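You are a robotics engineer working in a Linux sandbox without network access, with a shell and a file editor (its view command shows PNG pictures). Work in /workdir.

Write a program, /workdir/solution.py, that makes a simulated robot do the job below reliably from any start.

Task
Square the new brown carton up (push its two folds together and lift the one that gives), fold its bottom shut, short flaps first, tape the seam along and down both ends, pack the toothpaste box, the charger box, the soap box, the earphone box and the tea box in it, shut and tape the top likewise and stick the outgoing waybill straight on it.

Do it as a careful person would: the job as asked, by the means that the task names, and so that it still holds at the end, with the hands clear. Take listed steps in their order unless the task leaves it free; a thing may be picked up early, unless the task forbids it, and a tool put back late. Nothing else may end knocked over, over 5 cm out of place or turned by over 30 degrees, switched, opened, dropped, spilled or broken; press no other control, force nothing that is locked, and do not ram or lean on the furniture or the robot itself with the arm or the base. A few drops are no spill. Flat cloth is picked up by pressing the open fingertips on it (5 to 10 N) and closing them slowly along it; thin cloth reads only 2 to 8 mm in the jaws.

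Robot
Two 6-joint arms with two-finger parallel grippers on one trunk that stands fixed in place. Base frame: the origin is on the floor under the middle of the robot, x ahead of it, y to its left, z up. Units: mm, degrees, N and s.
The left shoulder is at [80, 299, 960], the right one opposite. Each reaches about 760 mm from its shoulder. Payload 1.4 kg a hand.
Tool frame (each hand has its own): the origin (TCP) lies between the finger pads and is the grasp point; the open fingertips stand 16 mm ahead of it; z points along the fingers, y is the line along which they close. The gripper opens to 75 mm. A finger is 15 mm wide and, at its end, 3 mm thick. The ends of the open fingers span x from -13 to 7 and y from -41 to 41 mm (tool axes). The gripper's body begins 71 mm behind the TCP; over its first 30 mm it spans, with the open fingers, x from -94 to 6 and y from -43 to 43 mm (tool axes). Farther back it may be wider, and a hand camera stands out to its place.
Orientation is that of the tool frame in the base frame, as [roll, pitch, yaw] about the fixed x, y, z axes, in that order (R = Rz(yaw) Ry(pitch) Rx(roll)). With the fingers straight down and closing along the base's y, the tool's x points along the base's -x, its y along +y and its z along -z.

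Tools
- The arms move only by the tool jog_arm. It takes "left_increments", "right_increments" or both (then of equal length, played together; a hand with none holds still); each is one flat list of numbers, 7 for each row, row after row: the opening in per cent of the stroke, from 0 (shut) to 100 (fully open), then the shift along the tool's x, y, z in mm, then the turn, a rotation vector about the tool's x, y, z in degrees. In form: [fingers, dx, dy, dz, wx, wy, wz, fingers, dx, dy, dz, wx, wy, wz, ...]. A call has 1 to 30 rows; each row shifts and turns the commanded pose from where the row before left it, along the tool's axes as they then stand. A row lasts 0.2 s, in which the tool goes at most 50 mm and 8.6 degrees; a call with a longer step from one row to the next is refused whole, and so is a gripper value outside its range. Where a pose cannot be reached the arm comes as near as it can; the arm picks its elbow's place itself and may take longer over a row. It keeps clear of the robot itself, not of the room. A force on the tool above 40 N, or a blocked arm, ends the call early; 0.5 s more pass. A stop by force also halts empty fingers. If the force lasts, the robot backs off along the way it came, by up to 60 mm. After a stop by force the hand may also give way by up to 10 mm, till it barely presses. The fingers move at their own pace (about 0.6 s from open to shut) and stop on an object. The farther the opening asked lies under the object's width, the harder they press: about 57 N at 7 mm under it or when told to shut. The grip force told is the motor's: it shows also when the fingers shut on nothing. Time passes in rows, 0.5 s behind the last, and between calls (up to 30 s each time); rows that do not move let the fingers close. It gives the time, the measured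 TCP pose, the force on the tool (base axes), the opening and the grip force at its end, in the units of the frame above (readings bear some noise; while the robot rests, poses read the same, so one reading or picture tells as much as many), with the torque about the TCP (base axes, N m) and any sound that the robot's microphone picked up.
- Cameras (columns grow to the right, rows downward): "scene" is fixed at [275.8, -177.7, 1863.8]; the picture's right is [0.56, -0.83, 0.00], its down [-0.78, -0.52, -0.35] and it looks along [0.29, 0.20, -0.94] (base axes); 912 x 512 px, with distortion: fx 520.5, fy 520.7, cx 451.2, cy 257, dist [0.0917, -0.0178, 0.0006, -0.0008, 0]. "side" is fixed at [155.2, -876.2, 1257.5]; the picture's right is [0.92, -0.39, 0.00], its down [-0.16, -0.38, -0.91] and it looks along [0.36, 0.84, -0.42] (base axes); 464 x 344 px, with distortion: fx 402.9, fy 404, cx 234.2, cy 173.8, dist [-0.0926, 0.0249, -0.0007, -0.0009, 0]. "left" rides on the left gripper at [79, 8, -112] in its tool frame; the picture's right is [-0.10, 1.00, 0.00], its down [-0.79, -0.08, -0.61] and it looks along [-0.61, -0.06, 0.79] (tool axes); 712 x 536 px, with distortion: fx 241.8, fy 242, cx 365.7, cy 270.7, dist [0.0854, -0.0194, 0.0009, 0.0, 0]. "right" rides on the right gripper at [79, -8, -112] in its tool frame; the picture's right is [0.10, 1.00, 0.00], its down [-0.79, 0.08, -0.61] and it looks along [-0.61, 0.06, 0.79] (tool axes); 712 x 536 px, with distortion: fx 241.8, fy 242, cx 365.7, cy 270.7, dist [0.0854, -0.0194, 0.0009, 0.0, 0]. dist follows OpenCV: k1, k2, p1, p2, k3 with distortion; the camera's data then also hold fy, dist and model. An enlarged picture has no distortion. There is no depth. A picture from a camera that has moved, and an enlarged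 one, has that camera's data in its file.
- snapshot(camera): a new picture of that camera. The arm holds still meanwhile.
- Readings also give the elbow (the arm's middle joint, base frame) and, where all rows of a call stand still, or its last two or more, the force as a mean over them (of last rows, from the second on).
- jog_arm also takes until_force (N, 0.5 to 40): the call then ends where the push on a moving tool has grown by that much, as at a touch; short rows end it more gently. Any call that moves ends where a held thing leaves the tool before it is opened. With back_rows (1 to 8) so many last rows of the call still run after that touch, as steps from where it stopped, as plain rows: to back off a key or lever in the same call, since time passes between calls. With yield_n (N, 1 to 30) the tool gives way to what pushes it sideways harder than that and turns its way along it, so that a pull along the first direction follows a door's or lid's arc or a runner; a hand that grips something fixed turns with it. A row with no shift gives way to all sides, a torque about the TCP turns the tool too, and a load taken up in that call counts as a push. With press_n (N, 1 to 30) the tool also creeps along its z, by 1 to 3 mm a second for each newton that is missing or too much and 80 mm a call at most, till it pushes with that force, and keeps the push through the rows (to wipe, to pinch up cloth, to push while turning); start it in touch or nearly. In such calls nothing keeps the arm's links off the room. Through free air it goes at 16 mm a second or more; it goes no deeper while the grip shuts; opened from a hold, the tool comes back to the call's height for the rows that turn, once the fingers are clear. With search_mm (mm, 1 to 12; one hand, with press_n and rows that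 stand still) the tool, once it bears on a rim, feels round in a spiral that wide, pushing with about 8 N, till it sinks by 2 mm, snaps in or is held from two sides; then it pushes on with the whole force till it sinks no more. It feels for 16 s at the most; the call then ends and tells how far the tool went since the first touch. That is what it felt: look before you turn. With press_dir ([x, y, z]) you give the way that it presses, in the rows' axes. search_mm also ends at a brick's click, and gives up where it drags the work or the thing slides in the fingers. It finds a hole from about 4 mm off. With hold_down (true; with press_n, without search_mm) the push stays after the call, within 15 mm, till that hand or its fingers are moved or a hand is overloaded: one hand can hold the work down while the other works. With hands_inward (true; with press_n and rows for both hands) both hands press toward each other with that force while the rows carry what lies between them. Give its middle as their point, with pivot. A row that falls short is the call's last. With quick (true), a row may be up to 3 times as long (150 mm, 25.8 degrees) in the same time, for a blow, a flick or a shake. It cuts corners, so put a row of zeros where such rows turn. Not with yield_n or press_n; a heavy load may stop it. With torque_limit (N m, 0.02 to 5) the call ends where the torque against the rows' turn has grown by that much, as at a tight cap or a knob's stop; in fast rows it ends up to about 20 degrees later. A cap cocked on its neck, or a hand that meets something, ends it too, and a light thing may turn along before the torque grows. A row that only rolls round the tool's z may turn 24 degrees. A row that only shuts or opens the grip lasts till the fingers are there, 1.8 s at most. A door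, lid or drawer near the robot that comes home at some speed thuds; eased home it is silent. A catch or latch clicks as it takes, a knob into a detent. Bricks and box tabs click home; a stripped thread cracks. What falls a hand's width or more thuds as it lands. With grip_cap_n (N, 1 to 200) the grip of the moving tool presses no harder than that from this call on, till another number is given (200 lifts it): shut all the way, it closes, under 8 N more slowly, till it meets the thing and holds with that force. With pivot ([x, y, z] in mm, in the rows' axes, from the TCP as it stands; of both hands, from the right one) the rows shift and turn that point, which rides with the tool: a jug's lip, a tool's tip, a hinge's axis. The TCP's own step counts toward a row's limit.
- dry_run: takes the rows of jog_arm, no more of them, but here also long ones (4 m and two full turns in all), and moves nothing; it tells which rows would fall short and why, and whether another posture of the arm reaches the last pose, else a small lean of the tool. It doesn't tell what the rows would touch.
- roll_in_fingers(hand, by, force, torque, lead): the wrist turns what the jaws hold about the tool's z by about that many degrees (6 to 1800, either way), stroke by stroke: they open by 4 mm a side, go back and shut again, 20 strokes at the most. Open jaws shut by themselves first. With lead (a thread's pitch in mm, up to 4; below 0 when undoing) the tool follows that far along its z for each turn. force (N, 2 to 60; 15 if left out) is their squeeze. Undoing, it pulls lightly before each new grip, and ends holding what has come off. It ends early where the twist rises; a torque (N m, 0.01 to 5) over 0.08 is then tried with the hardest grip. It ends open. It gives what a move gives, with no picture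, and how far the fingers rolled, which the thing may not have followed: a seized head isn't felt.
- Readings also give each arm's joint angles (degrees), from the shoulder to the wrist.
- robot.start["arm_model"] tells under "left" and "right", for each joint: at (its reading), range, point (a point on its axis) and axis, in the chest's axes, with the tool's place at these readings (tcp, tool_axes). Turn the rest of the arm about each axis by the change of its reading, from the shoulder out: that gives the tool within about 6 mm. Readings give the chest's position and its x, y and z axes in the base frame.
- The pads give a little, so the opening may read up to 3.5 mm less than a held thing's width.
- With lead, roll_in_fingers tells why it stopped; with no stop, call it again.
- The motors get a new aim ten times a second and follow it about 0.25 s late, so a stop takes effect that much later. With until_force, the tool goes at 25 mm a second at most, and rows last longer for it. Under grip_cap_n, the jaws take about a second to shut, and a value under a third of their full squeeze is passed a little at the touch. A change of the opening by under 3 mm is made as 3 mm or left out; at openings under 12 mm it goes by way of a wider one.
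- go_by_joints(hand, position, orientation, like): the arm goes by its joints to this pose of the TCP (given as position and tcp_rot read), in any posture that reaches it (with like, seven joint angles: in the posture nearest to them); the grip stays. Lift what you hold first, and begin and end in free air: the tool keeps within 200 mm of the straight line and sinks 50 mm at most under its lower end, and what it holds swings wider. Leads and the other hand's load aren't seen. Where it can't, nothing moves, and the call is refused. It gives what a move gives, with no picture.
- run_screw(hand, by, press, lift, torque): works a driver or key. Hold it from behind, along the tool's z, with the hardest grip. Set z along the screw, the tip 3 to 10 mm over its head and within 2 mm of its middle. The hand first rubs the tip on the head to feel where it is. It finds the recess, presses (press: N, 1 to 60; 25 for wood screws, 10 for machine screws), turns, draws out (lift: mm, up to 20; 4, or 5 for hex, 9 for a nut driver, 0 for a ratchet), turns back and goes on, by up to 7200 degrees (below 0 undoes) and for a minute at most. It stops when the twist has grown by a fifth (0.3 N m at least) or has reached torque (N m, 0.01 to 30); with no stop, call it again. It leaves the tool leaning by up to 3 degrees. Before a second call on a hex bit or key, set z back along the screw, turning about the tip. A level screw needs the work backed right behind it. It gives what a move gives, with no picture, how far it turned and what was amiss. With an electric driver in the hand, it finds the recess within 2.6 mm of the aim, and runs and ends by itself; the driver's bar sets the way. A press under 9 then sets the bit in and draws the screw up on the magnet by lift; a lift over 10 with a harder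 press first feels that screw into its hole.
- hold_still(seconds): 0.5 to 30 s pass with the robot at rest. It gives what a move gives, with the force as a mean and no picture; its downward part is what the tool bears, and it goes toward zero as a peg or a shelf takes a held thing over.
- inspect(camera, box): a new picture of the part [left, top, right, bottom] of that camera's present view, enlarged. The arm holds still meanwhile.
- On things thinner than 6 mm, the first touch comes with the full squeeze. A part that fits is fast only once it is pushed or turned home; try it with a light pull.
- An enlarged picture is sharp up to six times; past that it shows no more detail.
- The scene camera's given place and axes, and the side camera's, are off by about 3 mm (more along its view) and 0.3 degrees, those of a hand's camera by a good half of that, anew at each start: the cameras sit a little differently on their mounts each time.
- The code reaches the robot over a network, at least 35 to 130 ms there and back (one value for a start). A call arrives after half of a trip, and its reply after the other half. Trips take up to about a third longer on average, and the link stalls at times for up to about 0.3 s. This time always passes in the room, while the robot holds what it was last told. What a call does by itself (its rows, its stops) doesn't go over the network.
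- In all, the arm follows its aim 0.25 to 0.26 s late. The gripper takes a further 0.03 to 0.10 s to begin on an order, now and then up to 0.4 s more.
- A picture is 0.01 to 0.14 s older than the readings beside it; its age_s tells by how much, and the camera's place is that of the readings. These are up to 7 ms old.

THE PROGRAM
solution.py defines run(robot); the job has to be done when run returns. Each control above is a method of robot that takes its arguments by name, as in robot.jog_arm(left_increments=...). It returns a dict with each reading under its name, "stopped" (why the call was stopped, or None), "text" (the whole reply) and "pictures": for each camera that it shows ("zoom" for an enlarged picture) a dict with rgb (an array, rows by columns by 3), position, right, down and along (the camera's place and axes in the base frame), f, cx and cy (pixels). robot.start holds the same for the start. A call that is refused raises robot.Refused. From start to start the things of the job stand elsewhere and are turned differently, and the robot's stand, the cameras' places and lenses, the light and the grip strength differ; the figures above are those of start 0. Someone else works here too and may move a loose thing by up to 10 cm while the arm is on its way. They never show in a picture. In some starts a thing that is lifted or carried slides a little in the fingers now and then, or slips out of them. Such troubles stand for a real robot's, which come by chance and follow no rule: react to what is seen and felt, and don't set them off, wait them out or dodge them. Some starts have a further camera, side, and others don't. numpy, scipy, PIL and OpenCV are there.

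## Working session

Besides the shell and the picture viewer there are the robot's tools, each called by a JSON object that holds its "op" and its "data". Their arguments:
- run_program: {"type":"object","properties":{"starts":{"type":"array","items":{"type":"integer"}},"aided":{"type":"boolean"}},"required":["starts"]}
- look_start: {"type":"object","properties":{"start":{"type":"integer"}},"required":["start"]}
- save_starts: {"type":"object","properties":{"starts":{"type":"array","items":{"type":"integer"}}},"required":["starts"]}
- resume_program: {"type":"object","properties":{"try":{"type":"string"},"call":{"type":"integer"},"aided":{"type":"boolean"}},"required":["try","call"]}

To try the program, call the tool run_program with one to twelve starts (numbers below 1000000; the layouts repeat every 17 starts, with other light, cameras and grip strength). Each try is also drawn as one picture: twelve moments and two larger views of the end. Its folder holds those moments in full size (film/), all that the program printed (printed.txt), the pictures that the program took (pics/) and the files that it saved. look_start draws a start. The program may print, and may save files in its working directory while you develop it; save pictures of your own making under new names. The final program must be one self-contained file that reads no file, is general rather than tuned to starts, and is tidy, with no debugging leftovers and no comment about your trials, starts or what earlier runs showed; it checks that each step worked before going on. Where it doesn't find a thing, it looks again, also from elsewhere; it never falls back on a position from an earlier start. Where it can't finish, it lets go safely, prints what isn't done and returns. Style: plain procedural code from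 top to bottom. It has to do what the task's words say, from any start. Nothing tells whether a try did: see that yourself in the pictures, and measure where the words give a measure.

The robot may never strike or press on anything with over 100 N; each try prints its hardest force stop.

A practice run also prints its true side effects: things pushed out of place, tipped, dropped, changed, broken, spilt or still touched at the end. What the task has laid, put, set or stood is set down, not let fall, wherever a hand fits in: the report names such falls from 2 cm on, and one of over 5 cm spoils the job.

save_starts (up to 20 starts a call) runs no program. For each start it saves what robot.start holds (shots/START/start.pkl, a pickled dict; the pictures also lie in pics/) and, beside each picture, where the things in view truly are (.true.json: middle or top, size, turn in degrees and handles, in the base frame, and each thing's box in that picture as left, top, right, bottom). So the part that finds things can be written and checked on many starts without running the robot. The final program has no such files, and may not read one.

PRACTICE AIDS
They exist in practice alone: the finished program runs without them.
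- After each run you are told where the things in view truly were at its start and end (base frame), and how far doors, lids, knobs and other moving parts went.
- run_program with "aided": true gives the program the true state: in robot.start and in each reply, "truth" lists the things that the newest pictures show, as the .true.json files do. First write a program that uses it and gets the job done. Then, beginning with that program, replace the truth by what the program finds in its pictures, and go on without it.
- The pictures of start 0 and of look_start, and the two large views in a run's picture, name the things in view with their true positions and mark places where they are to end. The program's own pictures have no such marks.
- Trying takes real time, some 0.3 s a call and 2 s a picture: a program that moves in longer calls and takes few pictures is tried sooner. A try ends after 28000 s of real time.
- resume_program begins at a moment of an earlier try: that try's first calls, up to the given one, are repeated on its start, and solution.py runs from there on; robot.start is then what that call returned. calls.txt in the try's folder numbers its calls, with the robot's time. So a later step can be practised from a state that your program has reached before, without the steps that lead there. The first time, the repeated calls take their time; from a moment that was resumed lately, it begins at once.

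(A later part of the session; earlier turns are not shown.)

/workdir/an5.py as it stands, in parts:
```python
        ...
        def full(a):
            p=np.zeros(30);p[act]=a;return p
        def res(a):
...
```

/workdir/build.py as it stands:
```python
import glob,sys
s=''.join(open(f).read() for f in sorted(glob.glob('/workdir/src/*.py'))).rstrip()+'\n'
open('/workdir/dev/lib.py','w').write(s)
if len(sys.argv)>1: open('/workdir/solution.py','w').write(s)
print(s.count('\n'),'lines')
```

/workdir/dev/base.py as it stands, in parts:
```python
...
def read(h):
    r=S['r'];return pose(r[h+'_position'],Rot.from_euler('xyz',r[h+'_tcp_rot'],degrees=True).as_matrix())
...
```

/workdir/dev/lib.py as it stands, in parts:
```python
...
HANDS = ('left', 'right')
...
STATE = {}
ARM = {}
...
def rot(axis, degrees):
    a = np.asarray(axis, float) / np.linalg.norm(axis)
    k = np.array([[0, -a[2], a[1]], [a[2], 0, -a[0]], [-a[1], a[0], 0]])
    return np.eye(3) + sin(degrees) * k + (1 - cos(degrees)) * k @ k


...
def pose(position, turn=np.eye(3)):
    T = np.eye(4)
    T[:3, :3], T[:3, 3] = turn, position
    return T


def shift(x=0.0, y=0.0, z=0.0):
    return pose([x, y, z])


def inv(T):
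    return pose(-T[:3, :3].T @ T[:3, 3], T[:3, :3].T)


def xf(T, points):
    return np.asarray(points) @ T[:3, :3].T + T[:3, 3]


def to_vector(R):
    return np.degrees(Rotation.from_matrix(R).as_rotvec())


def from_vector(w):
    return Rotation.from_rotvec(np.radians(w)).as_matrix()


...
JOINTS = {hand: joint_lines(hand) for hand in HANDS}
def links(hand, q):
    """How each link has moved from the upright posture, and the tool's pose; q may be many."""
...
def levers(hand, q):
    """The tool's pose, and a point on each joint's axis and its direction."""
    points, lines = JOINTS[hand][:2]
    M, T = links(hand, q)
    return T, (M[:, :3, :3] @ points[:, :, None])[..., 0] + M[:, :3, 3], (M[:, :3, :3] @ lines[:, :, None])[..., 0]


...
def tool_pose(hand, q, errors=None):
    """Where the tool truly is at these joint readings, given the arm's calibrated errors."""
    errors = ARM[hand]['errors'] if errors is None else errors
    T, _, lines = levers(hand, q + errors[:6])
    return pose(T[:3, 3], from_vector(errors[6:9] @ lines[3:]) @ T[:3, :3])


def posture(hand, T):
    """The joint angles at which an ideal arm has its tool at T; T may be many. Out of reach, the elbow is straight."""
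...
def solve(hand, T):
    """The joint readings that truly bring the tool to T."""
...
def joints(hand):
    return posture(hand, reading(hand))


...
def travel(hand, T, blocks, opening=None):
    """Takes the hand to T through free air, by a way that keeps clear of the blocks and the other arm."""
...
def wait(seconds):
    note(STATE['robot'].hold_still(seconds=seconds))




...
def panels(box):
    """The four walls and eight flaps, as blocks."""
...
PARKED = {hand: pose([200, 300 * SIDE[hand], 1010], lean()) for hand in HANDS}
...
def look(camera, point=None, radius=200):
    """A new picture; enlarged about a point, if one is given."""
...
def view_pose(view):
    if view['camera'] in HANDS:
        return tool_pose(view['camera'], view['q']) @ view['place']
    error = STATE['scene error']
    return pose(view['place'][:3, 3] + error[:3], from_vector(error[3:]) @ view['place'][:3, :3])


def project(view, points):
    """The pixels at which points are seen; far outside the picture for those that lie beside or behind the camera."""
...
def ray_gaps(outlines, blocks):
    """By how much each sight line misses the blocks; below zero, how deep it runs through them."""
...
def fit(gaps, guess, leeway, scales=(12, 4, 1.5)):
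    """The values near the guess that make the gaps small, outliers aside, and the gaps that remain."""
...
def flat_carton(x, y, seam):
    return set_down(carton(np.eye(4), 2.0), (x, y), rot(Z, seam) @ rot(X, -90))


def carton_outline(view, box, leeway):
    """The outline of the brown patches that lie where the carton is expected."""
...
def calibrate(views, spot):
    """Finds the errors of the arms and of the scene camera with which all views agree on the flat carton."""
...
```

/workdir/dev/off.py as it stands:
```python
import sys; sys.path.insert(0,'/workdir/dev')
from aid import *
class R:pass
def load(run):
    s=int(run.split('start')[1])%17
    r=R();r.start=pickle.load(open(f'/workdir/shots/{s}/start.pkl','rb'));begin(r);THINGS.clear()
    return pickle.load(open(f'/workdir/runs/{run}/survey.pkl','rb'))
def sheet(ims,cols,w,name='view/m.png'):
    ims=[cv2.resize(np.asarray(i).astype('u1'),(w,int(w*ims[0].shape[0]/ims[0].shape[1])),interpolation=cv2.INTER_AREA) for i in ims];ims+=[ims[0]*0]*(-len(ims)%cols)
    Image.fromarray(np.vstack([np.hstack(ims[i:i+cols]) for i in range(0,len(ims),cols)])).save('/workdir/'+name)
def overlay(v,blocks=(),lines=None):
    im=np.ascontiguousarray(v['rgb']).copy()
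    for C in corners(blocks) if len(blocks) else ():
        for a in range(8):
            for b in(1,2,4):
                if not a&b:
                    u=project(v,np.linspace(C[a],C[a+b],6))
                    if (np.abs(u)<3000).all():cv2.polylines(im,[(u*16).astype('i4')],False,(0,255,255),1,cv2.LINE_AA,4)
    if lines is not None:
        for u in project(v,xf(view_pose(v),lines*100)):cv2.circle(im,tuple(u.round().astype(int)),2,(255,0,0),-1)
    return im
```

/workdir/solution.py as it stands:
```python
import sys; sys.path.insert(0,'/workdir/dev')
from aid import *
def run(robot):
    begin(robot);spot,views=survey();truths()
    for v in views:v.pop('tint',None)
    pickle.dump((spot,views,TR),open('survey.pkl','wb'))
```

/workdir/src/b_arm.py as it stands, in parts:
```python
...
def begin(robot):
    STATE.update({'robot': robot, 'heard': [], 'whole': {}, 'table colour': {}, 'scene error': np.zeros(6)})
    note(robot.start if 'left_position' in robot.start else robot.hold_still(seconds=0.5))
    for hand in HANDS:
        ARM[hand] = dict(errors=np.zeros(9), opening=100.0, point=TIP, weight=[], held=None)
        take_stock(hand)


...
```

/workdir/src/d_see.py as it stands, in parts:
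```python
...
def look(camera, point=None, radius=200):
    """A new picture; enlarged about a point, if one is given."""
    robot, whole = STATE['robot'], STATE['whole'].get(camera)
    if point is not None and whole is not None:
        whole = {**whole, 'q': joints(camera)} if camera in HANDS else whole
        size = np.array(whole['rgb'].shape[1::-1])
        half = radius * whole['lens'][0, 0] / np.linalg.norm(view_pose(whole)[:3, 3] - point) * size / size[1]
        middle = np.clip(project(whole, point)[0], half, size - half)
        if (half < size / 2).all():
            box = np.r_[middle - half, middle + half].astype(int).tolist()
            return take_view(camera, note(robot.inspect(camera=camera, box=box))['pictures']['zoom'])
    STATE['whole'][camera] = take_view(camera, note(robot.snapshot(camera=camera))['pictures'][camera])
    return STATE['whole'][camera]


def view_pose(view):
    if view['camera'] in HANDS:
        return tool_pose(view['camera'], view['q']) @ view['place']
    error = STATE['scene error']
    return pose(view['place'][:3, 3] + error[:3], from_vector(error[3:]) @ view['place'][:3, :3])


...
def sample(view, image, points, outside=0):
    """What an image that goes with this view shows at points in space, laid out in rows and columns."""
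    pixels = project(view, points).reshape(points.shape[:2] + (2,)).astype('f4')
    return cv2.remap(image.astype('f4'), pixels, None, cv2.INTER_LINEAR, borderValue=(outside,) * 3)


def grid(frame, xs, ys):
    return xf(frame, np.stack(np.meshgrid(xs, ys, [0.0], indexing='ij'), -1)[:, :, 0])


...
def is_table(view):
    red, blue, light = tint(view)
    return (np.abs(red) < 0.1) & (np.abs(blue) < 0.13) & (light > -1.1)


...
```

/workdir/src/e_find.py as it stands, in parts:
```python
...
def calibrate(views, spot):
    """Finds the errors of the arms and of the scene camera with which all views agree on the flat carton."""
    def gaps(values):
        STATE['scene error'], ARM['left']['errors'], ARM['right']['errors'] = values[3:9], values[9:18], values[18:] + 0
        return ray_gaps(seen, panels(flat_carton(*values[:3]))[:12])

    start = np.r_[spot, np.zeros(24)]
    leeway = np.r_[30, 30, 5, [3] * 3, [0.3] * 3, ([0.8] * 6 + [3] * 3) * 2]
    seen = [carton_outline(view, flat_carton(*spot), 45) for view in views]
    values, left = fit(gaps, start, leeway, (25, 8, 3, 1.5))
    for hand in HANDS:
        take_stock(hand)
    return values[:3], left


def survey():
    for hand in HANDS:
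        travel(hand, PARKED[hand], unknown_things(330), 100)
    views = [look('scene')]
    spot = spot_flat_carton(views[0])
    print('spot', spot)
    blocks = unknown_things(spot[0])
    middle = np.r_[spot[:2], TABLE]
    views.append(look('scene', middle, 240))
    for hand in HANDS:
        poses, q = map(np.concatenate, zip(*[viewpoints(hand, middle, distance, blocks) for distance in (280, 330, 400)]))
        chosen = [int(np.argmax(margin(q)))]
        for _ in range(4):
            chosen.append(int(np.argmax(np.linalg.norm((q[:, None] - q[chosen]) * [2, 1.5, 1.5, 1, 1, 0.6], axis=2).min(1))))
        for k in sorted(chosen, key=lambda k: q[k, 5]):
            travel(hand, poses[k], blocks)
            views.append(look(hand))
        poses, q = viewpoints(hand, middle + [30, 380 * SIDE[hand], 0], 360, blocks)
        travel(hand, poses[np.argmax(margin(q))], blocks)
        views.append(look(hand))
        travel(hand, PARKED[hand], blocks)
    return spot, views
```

```bash
cd /workdir; cat > an10.py <<'E'
import sys; sys.path.insert(0,'/workdir/dev')
from off import *
import lib
np.set_printoptions(precision=2)
BOX=[k+' box' for k in('toothpaste','charger','soap','earphone','tea')]
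def grav(hand,q):
    M,T=links(hand,q);_,pts,lines=levers(hand,q);P=JOINTS[hand][0]
    masses=[(5,xf(T,[-35,0,-110]),10),(3,xf(M[3],P[4]),4),(2,xf(M[2],(P[2]+P[3])/2),8),(1,xf(M[1],(P[1]+P[2])/2),10)]
    return sum(np.sum(lines*np.cross(p-pts,-w*Z),1)/1000*(np.arange(6)<=k) for k,p,w in masses)
D=[]
for run in sys.argv[1:]:
    spot,views,tr=load(run);c=tr['new brown carton'];true=np.r_[np.array(c['centre'][:2])-75*rot(Z,c['yaw']+180)[:2,0],c['yaw']+180]
    calibrate(views[1:],spot);b=flat_carton(*spot)
    for h in HANDS:
        seen=[carton_outline(v,b,25) for v in views if v['camera']==h];seen=[o for o in seen if len(o[1])>20]
        for v,_ in seen:v['tau']=grav(h,v['q'])
        D.append((h,seen,panels(flat_carton(*true))))
CUR={}
def vp(v):
    h=v['camera'];e=CUR['e'];g=CUR['g'];tau=v['tau']
    dq=tau*g[[0,0,1,2,3,3]]+np.tanh(tau/0.05)*g[[4,4,4,5,5,5]]+v.get('way',0)*g[6]*np.eye(6)[0]
    T=tool_pose(h,v['q']+dq,e[:9])
    return T@pose(e[9:12],from_vector(e[12:15]))@v['place']
lib.view_pose=vp
def trial(name,le,lg):
    le=np.array(le,float)+1e-6;lg=np.array(lg,float)+1e-6;n=len(D)
    def part(k,e,g,scale):
        CUR.update(e=e*le,g=g*lg);m=ray_gaps(D[k][1],D[k][2]);return m if scale is None else np.sign(m)*np.sqrt(np.log1p((m/scale)**2))/3
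    x=np.zeros(15*n+7);sizes=[sum(len(o[1]) for o in d[1]) for d in D]
    S=np.zeros((sum(sizes)+len(x),len(x)));r=0
    for k,m in enumerate(sizes):S[r:r+m,15*k:15*k+15]=1;S[r:r+m,-7:]=1;r+=m
    S[r:]=np.eye(len(x))
    for scale in(20,6,2,1.5):
        x=least_squares(lambda x:np.r_[np.concatenate([part(k,x[15*k:15*k+15],x[-7:],scale) for k in range(n)]),x],x,jac_sparsity=S,max_nfev=25,tr_options=dict(atol=1e-9,btol=1e-9)).x
    g=np.concatenate([part(k,x[15*k:15*k+15],x[-7:],None) for k in range(n)])
    print(name,'med %.2f p75 %.2f'%(np.median(abs(g)),np.percentile(abs(g),75)),x[-7:]*lg,'rms e',np.sqrt(((x[:-7].reshape(n,15)*le)**2).mean(0)))
    return x[:-7].reshape(n,15)*le
base=[1]*6+[3]*3
trial('base',base+[0]*6,[0]*7)
trial('mount',base+[2]*3+[.2]*3,[0]*7)
trial('flex',base+[0]*6,[.2,.2,1,1,0,0,0])
trial('flex+mount',base+[2]*3+[.2]*3,[.2,.2,1,1,0,0,0])
print(trial('all',base+[2]*3+[.2]*3,[.2,.2,1,1,.3,.5,.3]))
E
python3 an10.py 046_start0 046_start9
```

```text
base med 1.25 p75 3.56 [-0. -0. -0. -0. -0. -0.  0.] rms e [1.32 0.99 1.02 1.07 1.75 0.65 2.6  0.88 2.23 0.   0.   0.   0.   0.   0.  ]
mount med 1.08 p75 2.38 [ 0. -0.  0.  0. -0. -0.  0.] rms e [1.25 1.01 0.34 1.24 1.79 0.33 1.51 0.72 2.21 3.84 1.22 2.93 0.11 0.19 0.01]
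flex med 1.26 p75 3.18 [ 0.09 -0.29  1.71 -0.14  0.    0.    0.  ] rms e [0.93 1.03 0.93 0.97 1.44 1.1  2.15 0.79 2.75 0.   0.   0.   0.   0.   0.  ]
flex+mount med 1.03 p75 2.25 [ 0.08 -0.2   0.95 -0.73  0.    0.    0.  ] rms e [0.97 0.8  0.46 0.9  1.45 0.39 1.85 0.96 2.29 3.21 1.77 2.56 0.12 0.12 0.01]
all med 1.02 p75 2.24 [ 0.08 -0.23  0.99 -0.71  0.21 -0.01  0.  ] rms e [0.98 0.7  0.42 0.88 1.44 0.38 1.82 0.98 2.3  3.23 1.75 2.53 0.12 0.12 0.01]
[[-0.08 -0.11  0.25 -0.85  0.47 -0.35  0.7   1.07 -0.41 -1.79  1.47 -2.98 -0.06  0.06  0.  ]
 [-0.07  0.62 -0.38  1.15  1.54 -0.64  1.22 -0.59 -2.55  5.16 -1.76  2.52  0.01  0.2  -0.01]
 [-1.58 -0.07  0.69  0.35 -2.2  -0.16 -0.27 -0.61  2.98 -1.    2.59  0.07 -0.22 -0.08 -0.01]
 [-1.16  1.25  0.07  0.96  0.96 -0.19  3.35  1.4  -2.35 -3.3   0.55  3.2  -0.02 -0.07 -0.01]]
```

```bash
cd /workdir; cat > an11.py <<'E'
import sys; sys.path.insert(0,'/workdir/dev')
from off import *
import lib
np.set_printoptions(precision=1)
ims=[]
for run in sys.argv[1:]:
    spot,views,tr=load(run);c=tr['new brown carton'];true=np.r_[np.array(c['centre'][:2])-75*rot(Z,c['yaw']+180)[:2,0],c['yaw']+180]
    calibrate(views[1:],spot);b=flat_carton(*true)
    for v in views[1:]:
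        o=carton_outline(v,b,25);P0=v['place'].copy()
        if len(o[1])<20:continue
        def gaps(p):
            v['place']=P0@pose(p[:3],from_vector(p[3:]));return ray_gaps([o],panels(b))
        p,g=fit(gaps,np.zeros(6),[15]*3+[3]*3,(15,5,2,1))
        print(v['camera'][0],len(g),np.percentile(abs(g),[50,75,90]),p,end=' | ')
        im=overlay(v,panels(b))
        for u,e in zip(project(v,xf(view_pose(v),o[1]*100)),g):cv2.circle(im,tuple(u.round().astype(int)),3,(255,0,0) if e>1.5 else (0,0,255) if e<-1.5 else (255,255,0),-1)
        ims.append(im[:300,:712])
sheet(ims[1:7],2,712)
E
python3 an11.py 046_start0
```

```text
s 160 [0.5 0.9 1.3] [ 4.3 -4.1  5.5  0.5 -0.5 -0.7] | l 160 [0.4 0.9 1.8] [ 9.4 -6.2 -9.6 -0.5  1.1  0.5] | l 160 [0.7 1.2 2. ] [ 4.6 -6.4  5.1  1.4  0.5 -0.5] | l 160 [0.4 0.7 1. ] [ 9.6 10.4  9.6 -0.7 -0.8 -1.3] | l 160 [0.4 0.8 1.1] [ 1.8  5.9 10.4 -0.6  0.5 -0.3] | l 160 [0.6 1.  1.3] [ 1.7 10.6  7.6 -0.1 -0.7 -0.9] | l 160 [0.4 0.8 0.9] [14.2  0.8 -6.5  0.4  0.8 -0.9] | r 160 [0.6 1.1 1.4] [-10.7   6.2   8.8   0.    1.   -0.5] | r 160 [0.7 1.  1.4] [-10.    2.2   9.1  -0.4   0.7  -1.1] | r 160 [0.4 0.7 1.2] [-2.7  6.  13.8  0.4  1.6 -0.5] | r 160 [0.6 1.  1.4] [12.3 -9.4  5.9  0.8  0.9 -1.8] | r 160 [0.6 1.  1.4] [13.1 -5.9  9.2  1.2  0.4 -1.4] | r 160 [0.6 0.9 1.3] [ 3.8  5.5  3.6 -1.   0.8  0.2] | 
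```

View /workdir/view/m.png

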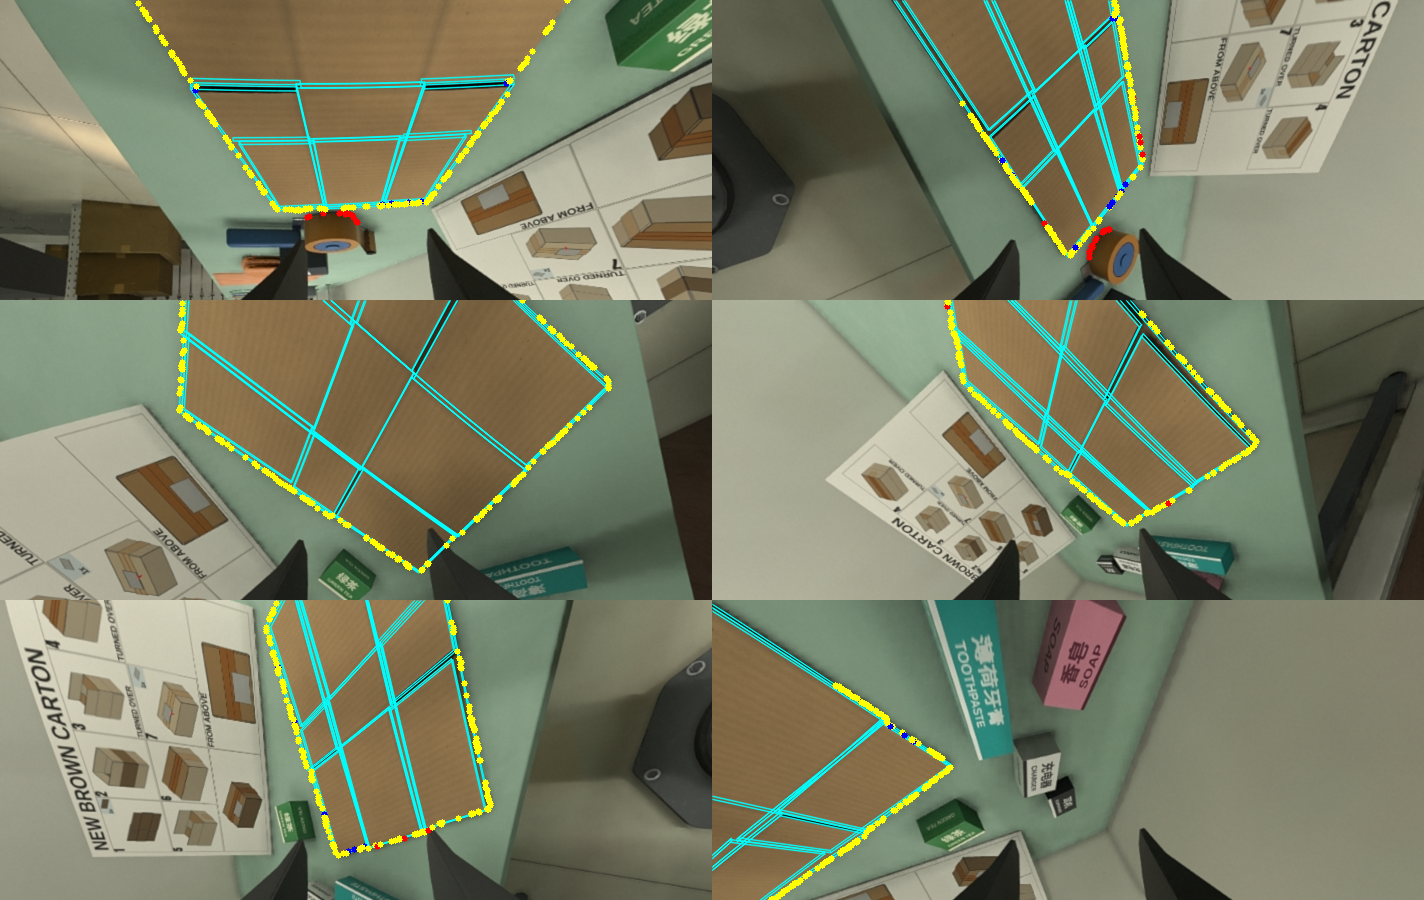

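```bash
cd /workdir; python3 - <<'E'
p='/workdir/src/e_find.py';s=open(p).read()
s=s.replace("for _ in range(4):","for _ in range(9):").replace("""            travel(hand, poses[k], blocks)
            views.append(look(hand))""","""            travel(hand, poses[k], blocks)
            before = joints(hand)
            wait(1)
            views.append(look(hand))
            views[-1].update(way=ARM[hand]['way'], before=before, told=STATE['reply'][hand + '_joint angles'])""").replace("""blocks)
        views.append(look(hand))
        travel(hand, PARKED""","""blocks)
        wait(1)
        views.append(look(hand))
        travel(hand, PARKED""")
open(p,'w').write(s)
E
python3 build.py; sed -n 1,60p an6.py | cut -c1-200 | head -50
```

```text
859 lines
import sys; sys.path.insert(0,'dev')
from vis import *
np.set_printoptions(precision=2)
exec(open('an5.py').read().split('for h in HANDS')[0])
for h in HANDS:
    V=[v for v in F if v['h']==h and v['sd']<3.5]
    for v in V: v['tau']=grav(h,v['q']);v['F']=inv(fk(h,v['q']))@v['T'];v['J']=jac(h,v['q'])[1]
    def true(p,v):
        dq=p[:6]+p[12:18]*v['tau']+p[18:24]*np.tanh(v['tau']/0.05)+p[24:30]*np.tanh((v['qcmd']-v['q'])/0.1)
        d=v['J']@dq;w=v['J'][3:,3:]@p[30:33]
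        T=v['T'];return pose(T[:3,3]+d[:3]+p[33:36],vr(d[3:]+w)@T[:3,:3])@pose(p[6:9],vr(p[9:12]))
    B=list(range(6));Wr=[30,31,32];M=list(range(6,12));FL=[13,14,15,16];PL=[22,23];DI=list(range(24,30))
    for name,act in [('wr+base',Wr+[33,34,35]),('wr+off',Wr+B),('wr+off+mount',Wr+B+M),('+flex',Wr+B+M+FL),('+flex+play',Wr+B+M+FL+PL),('+dir',Wr+B+M+DI),('+flex+dir',Wr+B+M+FL+DI),('all',Wr+B+M+FL+DI
        act=list(act);sig=np.r_[[1]*6,[2]*3,[.3]*3,[.5]*6,[.5]*6,[.3]*6,[5]*3,[3]*3][act]
        def full(a):
            p=np.zeros(36);p[act]=a;return p
        def res(a):
            p=full(a);return np.concatenate([((proj(with_pose(v['c'],true(p,v)@v['K']),v['P'])-v['g'])*v['n']).sum(1) for v in V]+[a/sig*0.3]*30)
        s=least_squares(res,np.zeros(len(act)),loss='soft_l1',f_scale=0.5);p=full(s.x)
        E=np.array([np.r_[(lambda D:np.r_[D[:3,3],rv(D[:3,:3])])(inv(true(p,v))@v['T']@pose(v['x'][:3],vr(v['x'][3:])))] for v in V if v['sd']<1.3])
        print(h,name,'med px %.2f'%np.median(np.abs(s.fun[:-30*len(act)])),'rms',np.sqrt((E**2).mean(0)),'\n    ',s.x)
```

{"op": "run_program", "data": {"starts": [16,5,11], "aided": true}}

```text
start 16: the program ran to its end; ended at 102 s after 74 calls; force stops 0; side effects: none; picture: runs/047_start16/film.png
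truly, at the start (base frame, mm): new brown carton middle [500.0, 110.0, 752.0], turned -90.0 degrees; toothpaste box middle [378.0, 442.0, 767.0], turned -103.0 degrees; new brown carton inside top [455.0, 110.0, 828.0], turned -90.0 degrees; charger box middle [420.0, 312.0, 767.0], turned 28.0 degrees; soap box middle [568.0, 400.0, 765.0], turned 120.0 degrees; earphone box middle [683.0, 219.0, 764.0], turned 124.0 degrees; tea box middle [666.0, 398.0, 770.0], turned -55.0 degrees; outgoing waybill middle [490.0, -405.0, 825.0], turned -90.0 degrees; new brown carton back bottom flap middle [411.0, -40.0, 761.0], turned to 0.0 degrees (shut 90.0, open 0.0); new brown carton left bottom flap middle [415.0, 145.0, 758.0], turned to 0.0 degrees (shut 90.0, open 0.0); new brown carton right bottom flap middle [415.0, -75.0, 754.0], turned to -0.0 degrees (shut 90.0, open 0.0); new brown carton front bottom flap middle [411.0, 110.0, 752.0], turned to 0.0 degrees (shut 90.0, open 0.0); new brown carton left wall middle [500.0, 145.0, 758.0], turned to 2.0 degrees (shut 90.0, open 0.0); new brown carton back wall middle [500.0, -40.0, 761.0], turned to 178.0 degrees (shut 90.0, open 0.0); new brown carton right wall middle [500.0, -75.0, 754.0], turned to 2.0 degrees (shut 90.0, open 0.0); door lever middle [189.0, 572.0, 1021.0], turned to -0.0 degrees (shut 0.0, open 40.0)
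truly, at the end (base frame, mm): new brown carton middle [500.0, 110.0, 752.0], turned -90.0 degrees; toothpaste box middle [378.0, 442.0, 767.0], turned -103.0 degrees; new brown carton inside top [455.0, 110.0, 828.0], turned -90.0 degrees; charger box middle [420.0, 312.0, 767.0], turned 28.0 degrees; soap box middle [568.0, 400.0, 765.0], turned 120.0 degrees; earphone box middle [683.0, 219.0, 764.0], turned 124.0 degrees; tea box middle [666.0, 398.0, 770.0], turned -55.0 degrees; outgoing waybill middle [490.0, -405.0, 825.0], turned -90.0 degrees; door lever middle [189.0, 572.0, 1021.0], turned to -0.0 degrees (shut 0.0, open 40.0); new brown carton left bottom flap middle [415.0, 145.0, 758.0], turned to 0.0 degrees (shut 90.0, open 0.0); new brown carton front bottom flap middle [411.0, 110.0, 752.0], turned to 0.0 degrees (shut 90.0, open 0.0); new brown carton right bottom flap middle [415.0, -75.0, 754.0], turned to -0.0 degrees (shut 90.0, open 0.0); door middle [-100.0, 572.0, 999.0], turned to 0.0 degrees (shut 0.0, open 100.0); label feeder middle [526.0, -405.0, 787.0], turned -90.0 degrees; new brown carton back bottom flap middle [411.0, -40.0, 761.0], turned to 0.0 degrees (shut 90.0, open 0.0); new brown carton left wall middle [500.0, 145.0, 758.0], turned to 2.0 degrees (shut 90.0, open 0.0)
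truly, parts that move: new brown carton back bottom flap turns from 90 (shut) to 0 (open) degrees: 0 at the start, 0 to 0 on the way, 0 at the end; new brown carton left bottom flap turns from 90 (shut) to 0 (open) degrees: 0 at the start, 0 to 0 on the way, 0 at the end; new brown carton right bottom flap turns from 90 (shut) to 0 (open) degrees: -0 at the start, -0 to -0 on the way, -0 at the end; new brown carton front bottom flap turns from 90 (shut) to 0 (open) degrees: 0 at the start, 0 to 0 on the way, 0 at the end; new brown carton left wall turns from 90 (shut) to 0 (open) degrees: 2 at the start, 2 to 2 on the way, 2 at the end; new brown carton back wall turns from 90 (shut) to 0 (open) degrees: 178 at the start, 178 to 178 on the way, 178 at the end; new brown carton right wall turns from 90 (shut) to 0 (open) degrees: 2 at the start, 2 to 2 on the way, 2 at the end; door lever turns from 0 (shut) to 40 (open) degrees: -0 at the start, -0 to -0 on the way, -0 at the end
spot [498.9  40.1  89.8]

start 5: the program ran to its end; ended at 103 s after 74 calls; force stops 0; side effects: none; picture: runs/047_start5/film.png
truly, at the start (base frame, mm): new brown carton middle [350.0, 60.0, 752.0], turned -90.0 degrees; toothpaste box middle [250.0, 403.0, 767.0], turned -106.0 degrees; new brown carton inside top [305.0, 60.0, 828.0], turned -90.0 degrees; charger box middle [538.0, 76.0, 767.0], turned -22.0 degrees; soap box middle [374.0, 387.0, 765.0], turned 83.0 degrees; earphone box middle [506.0, 279.0, 764.0], turned 173.0 degrees; tea box middle [236.0, 237.0, 770.0], turned -86.0 degrees; outgoing waybill middle [340.0, -455.0, 825.0], turned -90.0 degrees; new brown carton back bottom flap middle [261.0, -90.0, 761.0], turned to 0.0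 degrees (shut 90.0, open 0.0); new brown carton back wall middle [350.0, -90.0, 761.0], turned to 178.0 degrees (shut 90.0, open 0.0); new brown carton right bottom flap middle [265.0, -125.0, 754.0], turned to -0.0 degrees (shut 90.0, open 0.0); new brown carton right wall middle [350.0, -125.0, 754.0], turned to 2.0 degrees (shut 90.0, open 0.0); new brown carton front bottom flap middle [261.0, 60.0, 752.0], turned to 0.0 degrees (shut 90.0, open 0.0); new brown carton left bottom flap middle [265.0, 95.0, 758.0], turned to 0.0 degrees (shut 90.0, open 0.0); new brown carton left wall middle [350.0, 95.0, 758.0], turned to 2.0 degrees (shut 90.0, open 0.0); new brown carton back top flap middle [439.0, -90.0, 761.0], turned to 0.0 degrees (shut 90.0, open 0.0)
truly, at the end (base frame, mm): new brown carton middle [350.0, 60.0, 752.0], turned -90.0 degrees; toothpaste box middle [250.0, 403.0, 767.0], turned -106.0 degrees; new brown carton inside top [305.0, 60.0, 828.0], turned -90.0 degrees; charger box middle [538.0, 76.0, 767.0], turned -22.0 degrees; soap box middle [374.0, 387.0, 765.0], turned 83.0 degrees; earphone box middle [506.0, 279.0, 764.0], turned 173.0 degrees; tea box middle [236.0, 237.0, 770.0], turned -86.0 degrees; outgoing waybill middle [340.0, -455.0, 825.0], turned -90.0 degrees; door lever middle [39.0, 522.0, 1021.0], turned to -0.0 degrees (shut 0.0, open 40.0); blue tape gun middle [384.0, -306.0, 779.0], turned 10.0 degrees; new brown carton right bottom flap middle [265.0, -125.0, 754.0], turned to -0.0 degrees (shut 90.0, open 0.0); label feeder middle [376.0, -455.0, 787.0], turned -90.0 degrees; new brown carton left bottom flap middle [265.0, 95.0, 758.0], turned to 0.0 degrees (shut 90.0, open 0.0); new brown carton back bottom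 flap middle [261.0, -90.0, 761.0], turned to 0.0 degrees (shut 90.0, open 0.0); new brown carton right wall middle [350.0, -125.0, 754.0], turned to 2.0 degrees (shut 90.0, open 0.0); new brown carton left wall middle [350.0, 95.0, 758.0], turned to 2.0 degrees (shut 90.0, open 0.0)
truly, parts that move: new brown carton back bottom flap turns from 90 (shut) to 0 (open) degrees: 0 at the start, 0 to 0 on the way, 0 at the end; new brown carton back wall turns from 90 (shut) to 0 (open) degrees: 178 at the start, 178 to 178 on the way, 178 at the end; new brown carton right bottom flap turns from 90 (shut) to 0 (open) degrees: -0 at the start, -0 to -0 on the way, -0 at the end; new brown carton right wall turns from 90 (shut) to 0 (open) degrees: 2 at the start, 2 to 2 on the way, 2 at the end; new brown carton front bottom flap turns from 90 (shut) to 0 (open) degrees: 0 at the start, 0 to 0 on the way, 0 at the end; new brown carton left bottom flap turns from 90 (shut) to 0 (open) degrees: 0 at the start, 0 to 0 on the way, 0 at the end; new brown carton left wall turns from 90 (shut) to 0 (open) degrees: 2 at the start, 2 to 2 on the way, 2 at the end; new brown carton back top flap turns from 90 (shut) to 0 (open) degrees: 0 at the start, 0 to 0 on the way, 0 at the end
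spot [344.6 -17.5  89.9]

start 11: the program ran to its end; ended at 104 s after 74 calls; force stops 0; side effects: none; picture: runs/047_start11/film.png
truly, at the start (base frame, mm): new brown carton middle [408.0, 67.0, 752.0], turned -105.0 degrees; toothpaste box middle [276.0, 359.0, 767.0], turned 95.0 degrees; new brown carton inside top [365.0, 79.0, 828.0], turned -105.0 degrees; charger box middle [364.0, 342.0, 767.0], turned -57.0 degrees; soap box middle [566.0, 417.0, 765.0], turned -71.0 degrees; earphone box middle [491.0, 239.0, 764.0], turned 88.0 degrees; tea box middle [453.0, 465.0, 770.0], turned 150.0 degrees; outgoing waybill middle [359.0, -446.0, 825.0], turned -64.0 degrees; new brown carton back bottom flap middle [283.0, -54.0, 761.0], turned to 0.0 degrees (shut 90.0, open 0.0); new brown carton right bottom flap middle [278.0, -89.0, 754.0], turned to -0.0 degrees (shut 90.0, open 0.0); new brown carton back wall middle [369.0, -77.0, 761.0], turned to 178.0 degrees (shut 90.0, open 0.0); new brown carton left bottom flap middle [336.0, 123.0, 758.0], turned to 0.0 degrees (shut 90.0, open 0.0); new brown carton right wall middle [360.0, -112.0, 754.0], turned to 2.0 degrees (shut 90.0, open 0.0); new brown carton front bottom flap middle [323.0, 90.0, 752.0], turned to 0.0 degrees (shut 90.0, open 0.0); new brown carton left wall middle [418.0, 101.0, 758.0], turned to 2.0 degrees (shut 90.0, open 0.0); new brown carton back top flap middle [455.0, -101.0, 761.0], turned to 0.0 degrees (shut 90.0, open 0.0)
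truly, at the end (base frame, mm): new brown carton middle [408.0, 67.0, 752.0], turned -105.0 degrees; toothpaste box middle [276.0, 359.0, 767.0], turned 95.0 degrees; new brown carton inside top [365.0, 79.0, 828.0], turned -105.0 degrees; charger box middle [364.0, 342.0, 767.0], turned -57.0 degrees; soap box middle [566.0, 417.0, 765.0], turned -71.0 degrees; earphone box middle [491.0, 239.0, 764.0], turned 88.0 degrees; tea box middle [453.0, 465.0, 770.0], turned 150.0 degrees; outgoing waybill middle [359.0, -446.0, 825.0], turned -64.0 degrees; door lever middle [89.0, 572.0, 1021.0], turned to -0.0 degrees (shut 0.0, open 40.0); label feeder middle [391.0, -430.0, 787.0], turned -64.0 degrees; new brown carton left bottom flap middle [336.0, 123.0, 758.0], turned to 0.0 degrees (shut 90.0, open 0.0); new brown carton right bottom flap middle [278.0, -89.0, 754.0], turned to -0.0 degrees (shut 90.0, open 0.0); new brown carton front bottom flap middle [323.0, 90.0, 752.0], turned to 0.0 degrees (shut 90.0, open 0.0); new brown carton right wall middle [360.0, -112.0, 754.0], turned to 2.0 degrees (shut 90.0, open 0.0); new brown carton back bottom flap middle [283.0, -54.0, 761.0], turned to 0.0 degrees (shut 90.0, open 0.0); new brown carton back wall middle [369.0, -77.0, 761.0], turned to 178.0 degrees (shut 90.0, open 0.0)
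truly, parts that move: new brown carton back bottom flap turns from 90 (shut) to 0 (open) degrees: 0 at the start, 0 to 0 on the way, 0 at the end; new brown carton right bottom flap turns from 90 (shut) to 0 (open) degrees: -0 at the start, -0 to -0 on the way, -0 at the end; new brown carton back wall turns from 90 (shut) to 0 (open) degrees: 178 at the start, 178 to 178 on the way, 178 at the end; new brown carton left bottom flap turns from 90 (shut) to 0 (open) degrees: 0 at the start, 0 to 0 on the way, 0 at the end; new brown carton right wall turns from 90 (shut) to 0 (open) degrees: 2 at the start, 2 to 2 on the way, 2 at the end; new brown carton front bottom flap turns from 90 (shut) to 0 (open) degrees: 0 at the start, 0 to 0 on the way, 0 at the end; new brown carton left wall turns from 90 (shut) to 0 (open) degrees: 2 at the start, 2 to 2 on the way, 2 at the end; new brown carton back top flap turns from 90 (shut) to 0 (open) degrees: 0 at the start, 0 to 0 on the way, 0 at the end
spot [381.1   1.6  75.2]
```

```bash
cd /workdir; cat > an11.py <<'E'
import sys; sys.path.insert(0,'/workdir/dev')
from off import *
import lib
np.set_printoptions(precision=1)
exec(open('an10.py').read().split('D=[]')[0].split('BOX=')[1].split('\n',1)[1])
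OUT=[]
for run in sys.argv[1:]:
    spot,views,tr=load(run);c=tr['new brown carton'];true=np.r_[np.array(c['centre'][:2])-75*rot(Z,c['yaw']+180)[:2,0],c['yaw']+180]
    p,g=calibrate(views[1:],spot);b=flat_carton(*true);print(run,p-true,np.median(abs(g)))
    for v in views[2:]:
        if 'way' not in v:continue
        o=carton_outline(v,b,25);P0=v['place'].copy();h=v['camera']
        def gaps(p):
            v['place']=P0@pose(p[:3],from_vector(p[3:]));return ray_gaps([o],panels(b))
        p,g=fit(gaps,np.zeros(6),[40]*3+[8]*3,(15,5,2,1))
        keep=abs(g)<2.5;J=np.array([(gaps(p+1e-3*e)-gaps(p))/1e-3 for e in np.eye(6)]).T[keep];gaps(p)
        C=view_pose(v);H=J.T@J
        OUT.append(dict(run=run,h=h,q=v['q'],C=C,P0=P0,H=H,way=v['way'],tau=grav(h,v['q'])))
        T=C@inv(P0);Tr=links(h,v['q'])[1]
        if run==sys.argv[1]:print(h[0],v['q'].round(),'moved',abs(v['before']-v['q']).max().round(2),'dp',T[:3,3]-Tr[:3,3],'dq',posture(h,T)-v['q'],'sd',np.sqrt(np.diag(np.linalg.inv(H)))[:3].max().round(1))
pickle.dump(OUT,open('view/poses.pkl','wb'))
E
python3 an11.py 047_start16 047_start5 047_start11
```

```text
047_start16 [ 1.  -4.2 -0.7] 0.930677334338988
l [  2.  -2. 126.  29.  53. -79.] moved 0.06 dp [0.  0.3 4.2] dq [ 0.  -2.   1.9 -2.2  0.1 -0.8] sd 0.9
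l [ 34.  28.  63.  74.  91. -57.] moved 0.13 dp [ -1.2 -10.4   0.2] dq [ 1.8 -0.8  1.6 -2.4  1.5  0.5] sd 1.6
l [ 37. -24. 146.  13.  95. -55.] moved 0.37 dp [-2.5 -3.6  8.9] dq [ 1.9 -1.6 -0.2  0.6  1.9 -0.3] sd 1.7
l [ 52.  13.  94.  54. 113. -42.] moved 0.09 dp [ -0.1 -10.6   3.6] dq [ 1.5  1.6 -2.4  0.9  1.4  0.5] sd 1.6
l [ 63.  54.  60.  70. 135. -26.] moved 0.25 dp [-0.8 -6.7 -3.3] dq [ 0.7  1.9 -2.3  0.8  0.9  0.8] sd 1.2
l [ 11.  51.  46.  76.  61. -17.] moved 0.14 dp [ 2.3 -1.5 -0.2] dq [ 0.3 -1.6  2.6 -2.8  0.5 -0.6] sd 1.3
l [ 27.  21. 104.  25.  88.  27.] moved 0.09 dp [-0.6 -0.5  2.1] dq [ 0.5 -1.4  2.  -2.4  0.8 -0.9] sd 1.2
l [-4. 46. 77. 61. 45. 84.] moved 0.04 dp [-4.6 -1.6 -1.7] dq [ 0.2 -2.3  4.4 -4.7 -0.  -1. ] sd 1.7
l [ -6.   3. 126.  29.  50.  93.] moved 0.05 dp [-3.  -0.7  1.7] dq [ 0.  -1.6  1.8 -2.3 -0.1 -1. ] sd 1.6
l [ 48.  35.  71.  67. 119. 106.] moved 0.13 dp [-2.  -5.1  0.1] dq [ 0.9 -0.3  0.7 -1.1  0.9 -0.1] sd 1.1
r [  6.  37.  70.  66.  46. -81.] moved 0.02 dp [-1.9 -0.8 -4.4] dq [ 0.5 -0.5  1.2 -0.8  1.8 -0.5] sd 0.9
r [ 17.  -1. 126.  19.  61. -63.] moved 0.15 dp [ 0.2 -1.3 -4.1] dq [ 0.7  0.2  0.5 -0.5  1.9 -0.7] sd 0.9
r [ 27.  14.  92.  49.  75. -59.] moved 0.1 dp [ 0.2 -4.  -2.6] dq [ 0.1 -0.2  0.8 -0.3  1.3 -1. ] sd 1.0
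r [ 51.  -9. 135.  11. 105. -45.] moved 0.31 dp [ 1.  -7.3 -0.9] dq [-0.5 -0.9  1.3 -0.5  0.5 -1.8] sd 1.0
r [ 22.  52.  42.  74.  63. -35.] moved 0.17 dp [ 0.2 -0.5 -3.6] dq [ 0.5  1.1 -1.6  1.3  1.5 -1.1] sd 1.0
r [ 59.  30.  72.  62. 115. -35.] moved 0.09 dp [ 2.5 -6.8  4.5] dq [-0.4 -1.   0.9  0.2  0.6 -1.9] sd 1.8
r [37. 30. 90. 30. 93. 36.] moved 0.35 dp [-1.1 -0.1 -1.5] dq [ 0.7  0.4 -0.6  0.8  1.6 -1. ] sd 1.1
r [29. 50. 42. 75. 82. 60.] moved 0.09 dp [-0.8  0.4 -3. ] dq [ 0.7  1.  -1.6  1.1  1.7 -1. ] sd 1.3
r [ 10.   3. 126.  19.  58.  80.] moved 0.11 dp [ 0.4  3.6 -2.2] dq [ 1.3  0.3 -1.   1.1  2.3 -0.5] sd 1.3
r [ 1. 40. 73. 65. 45. 92.] moved 0.23 dp [-1.   3.7 -8.1] dq [ 0.8  0.7 -0.1 -0.4  1.3 -0.6] sd 1.4
047_start5 [-4.5 -3.3  0.2] 1.1491248669755096
047_start11 [-6.   4.7  0.3] 0.9747805755399748
```

```bash
cd /workdir; cat > an12.py <<'E'
import sys; sys.path.insert(0,'/workdir/dev')
from off import *
np.set_printoptions(precision=2)
V=pickle.load(open('view/poses.pkl','rb'));groups=sorted({(v['run'],v['h']) for v in V})
for v in V:
    h=v['h'];T,pts,lines=levers(h,v['q']);C=T@v['P0'];R=C[:3,:3];k=np.pi/180
    tw=lambda p,l:np.r_[R.T@np.cross(l,C[:3,3]-p)*k,R.T@l]
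    v['J']=np.array([tw(p,l) for p,l in zip(pts,lines)]).T
    v['W']=np.array([tw(T[:3,3],l) for l in lines[3:]]).T
    v['M']=np.array([np.r_[R.T@T[:3,i],0,0,0] for i in range(3)]+[tw(C[:3,3],T[:3,i]) for i in range(3)]).T
    v['TR']=np.array([tw(T[:3,3],T[:3,i]) for i in range(3)]).T
    v['B']=np.array([np.r_[R.T@e,0,0,0] for e in np.eye(3)]+[tw(np.array([0,0,960.]),e) for e in np.eye(3)]).T
    D=inv(C)@v['C'];v['y']=np.r_[D[:3,3],to_vector(D[:3,:3])]
    S=np.linalg.inv(v['H']/36)*0.25+np.diag([.3]*3+[.05]*3)**2;v['L']=np.linalg.cholesky(np.linalg.inv(S)).T;v['T']=T;v['R']=R;v['c']=C
own=dict(off=(lambda v:v['J'],[1]*6),wr=(lambda v:v['W'],[3]*3),mt=(lambda v:v['M'][:,:3],[2.5]*3),mr=(lambda v:v['M'][:,3:],[.3]*3),tr=(lambda v:v['TR'],[3]*3),base=(lambda v:v['B'],[3]*3+[.3]*3),
  play=(lambda v:v['J']*np.tanh(v['tau']/.05),[.3]*6),way=(lambda v:v['J']*v['way'],[.3]*6),scale=(lambda v:v['J']*(v['q']-[20,20,90,45,90,0])/50,[.5]*6))
shared=dict(FLEX=(lambda v:v['J']*v['tau'],[.2,.2,.2,1,1,1]),PLAY=own['play'],WAY=own['way'],MT=own['mt'],SCALE=own['scale'],OFF=own['off'])
def go(names,show=False):
    o=[own[n] for n in names if n in own];s=[shared[n] for n in names if n in shared];so=np.concatenate([x[1] for x in o]);ss=np.concatenate([x[1] for x in s]+[[]]);n=len(so)
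    A=[]
    for v in V:
        a=np.zeros((6,n*len(groups)+len(ss)));g=groups.index((v['run'],v['h']));a[:,g*n:g*n+n]=np.hstack([x[0](v) for x in o])*so
        if s:a[:,-len(ss):]=np.hstack([x[0](v) for x in s])*ss
        A.append(a)
    def sol(idx):
        M=np.vstack([V[i]['L']@A[i] for i in idx]);y=np.concatenate([V[i]['L']@V[i]['y'] for i in idx]);return np.linalg.solve(M.T@M+np.eye(M.shape[1]),M.T@y)
    E=[];chi=[]
    for i,v in enumerate(V):
        r=v['y']-A[i]@sol([j for j in range(len(V)) if j!=i]);chi.append(np.sum((v['L']@r)**2)/6)
        d=v['R']@r[:3]+np.cross(np.radians(v['R']@r[3:]),v['T'][:3,3]-v['c'][:3,3]);E.append(np.r_[d,v['R']@r[3:]])
    x=sol(range(len(V)));print('+'.join(names),'chi %.2f'%np.mean(chi),'loo',np.sqrt(np.mean(np.square(E),0)),x[len(x)-len(ss):]*ss)
    if show:print((x[:n*len(groups)].reshape(-1,n)*so).round(1))
for m in('off','off wr','off tr','off mt mr','off wr mt','off wr mt mr','off wr mt base','off wr mt FLEX','off wr mt PLAY','off wr mt WAY','off wr mt SCALE','off wr mt scale','off wr mt play','off wr mt FLEX PLAY WAY'):go(m.split())
go('off wr mt FLEX PLAY WAY'.split(),1)
E
python3 an12.py
```

```text
off chi 7.67 loo [2.75 3.89 2.12 0.52 0.51 0.39] []
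off+wr chi 4.92 loo [2.06 3.71 2.24 0.43 0.53 0.34] []
off+tr chi 5.58 loo [2.76 3.9  1.97 0.52 0.62 0.35] []
off+mt+mr chi 4.40 loo [3.03 3.68 2.09 0.58 0.69 0.35] []
off+wr+mt chi 3.94 loo [2.04 3.15 1.96 0.45 0.45 0.35] []
off+wr+mt+mr chi 3.83 loo [2.1  3.25 2.01 0.44 0.49 0.34] []
off+wr+mt+base chi 2.21 loo [1.59 2.6  1.46 0.32 0.38 0.28] []
off+wr+mt+FLEX chi 3.50 loo [1.95 2.96 1.99 0.44 0.43 0.34] [ 0.    0.05 -0.02  0.52  0.03  0.87]
off+wr+mt+PLAY chi 3.79 loo [1.96 3.09 2.   0.45 0.41 0.34] [ 0.   -0.04  0.08  0.12 -0.02  0.11]
off+wr+mt+WAY chi 3.34 loo [2.04 3.01 1.87 0.46 0.42 0.29] [-0.15 -0.08 -0.04 -0.08 -0.04  0.03]
off+wr+mt+SCALE chi 3.49 loo [2.09 2.93 1.87 0.44 0.43 0.32] [-0.27  0.06 -0.   -0.25 -0.04 -0.03]
off+wr+mt+scale chi 3.35 loo [2.03 3.   1.58 0.46 0.42 0.32] []
off+wr+mt+play chi 3.47 loo [1.84 3.12 1.9  0.45 0.45 0.35] []
off+wr+mt+FLEX+PLAY+WAY chi 2.90 loo [1.97 2.82 1.98 0.45 0.42 0.28] [ 0.    0.07  0.02  0.45 -0.27 -0.13  0.   -0.23  0.02  0.04  0.12  0.01 -0.16 -0.11 -0.07 -0.07 -0.05 -0.04]
off+wr+mt+FLEX+PLAY+WAY chi 2.90 loo [1.97 2.82 1.98 0.45 0.42 0.28] [ 0.    0.07  0.02  0.45 -0.27 -0.13  0.   -0.23  0.02  0.04  0.12  0.01 -0.16 -0.11 -0.07 -0.07 -0.05 -0.04]
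[[-1.  -1.4  1.1 -0.9 -1.1 -0.7  2.9  0.9 -4.  -0.3  2.2  8.5]
 [-0.1 -0.5 -0.1  0.2  0.1 -0.1 -0.5 -0.7 -1.1 -1.5 -0.2  3.5]
 [ 0.1  0.1 -0.7 -0.1 -0.8 -0.2 -1.4  1.2 -0.9 -1.   1.2 -2.4]
 [ 0.6 -0.4 -0.  -0.1  1.9 -0.   0.3 -0.3 -0.8  0.6  0.5  1.7]
 [-1.9  0.2 -0.3  1.4 -1.5  0.8  1.  -0.9  2.8 -1.8 -3.6 -0.3]
 [-2.  -0.5  0.2  1.  -1.7  0.5  1.5 -0.1 -0.  -0.9  4.3  5.2]]
```

```bash
cd /workdir
python3 - <<'E'
p='/workdir/src/d_see.py';s=open(p).read()
s=s.replace("""        return tool_pose(view['camera'], view['q']) @ view['place']""","""        return tool_pose(view['camera'], view['q']) @ pose(ARM[view['camera']]['errors'][9:]) @ view['place']""")
s=s.replace("""    robot, whole = STATE['robot'], STATE['whole'].get(camera)
""","""    robot, whole = STATE['robot'], STATE['whole'].get(camera)
    if camera in HANDS:
        wait(0.6)
""")
open(p,'w').write(s)
p='/workdir/src/b_arm.py';s=open(p).read()
s=s.replace("errors=np.zeros(9)","errors=np.zeros(12)")
open(p,'w').write(s)
p='/workdir/src/e_find.py';s=open(p).read()
s=s.replace("values[3:9], values[9:18], values[18:] + 0","np.split(values[3:], [6, 18])").replace("np.zeros(24)","np.zeros(30)").replace("([0.8] * 6 + [3] * 3) * 2]","([1.0] * 6 + [2.5] * 3 + [2, 2, 3]) * 2]").replace("panels(flat_carton(*values[:3]))[:12]","panels(flat_carton(*values[:3]))")
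open(p,'w').write(s)
E
python3 build.py; python3 - <<'E'
import sys; sys.path.insert(0,'/workdir/dev')
from off import *
import warnings;warnings.simplefilter('ignore')
ims=[];CAL={}
for run in('047_start5','047_start11','047_start16','046_start9','046_start0'):
    spot,views,tr=load(run);c=tr['new brown carton'];true=np.r_[np.array(c['centre'][:2])-75*rot(Z,c['yaw']+180)[:2,0],c['yaw']+180]
    t=time.time();p,g=calibrate(views[1:],spot);print(p-true,np.median(abs(g)),np.mean(abs(g)<2.5),time.time()-t)
    CAL[run]=(p,STATE['scene error'],{h:ARM[h]['errors'] for h in HANDS})
    if len(ims)>=4:continue
    xs,ys=np.arange(900,100,-4),np.arange(700,-700,-4)
    P=grid(shift(z=785),xs,ys);S=[]
    for v in views:
        im=v['rgb'].astype('f4')
        if v['camera']!='scene':im[235:]=np.nan
        S.append(sample(v,im,P,np.nan))
    bare=sum(sample(v,is_table(v),grid(shift(z=750),xs,ys)) for v in views)
    ims+=[np.nan_to_num(np.nanmedian(S,0)),np.dstack([np.clip(bare*80,0,255)]*3)]
sheet(ims,2,700);pickle.dump(CAL,open('view/cal.pkl','wb'))
E
```

```text
861 lines
[-6.1 -3.4  0.1] 0.8962047971285813 0.8377717391304348 5.230875492095947
[-5.   5.8  0.3] 0.8445531005248326 0.8851190476190476 4.006909608840942
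[ 1.4 -5.2 -0.8] 0.8723888464153513 0.8428977272727273 3.991243362426758
[-10.8  -8.6  -2.3] 0.848021862468509 0.8567708333333334 3.3166658878326416
[-10.8  -9.1  -1.1] 0.8295040862658708 0.8677884615384616 3.1487112045288086
```

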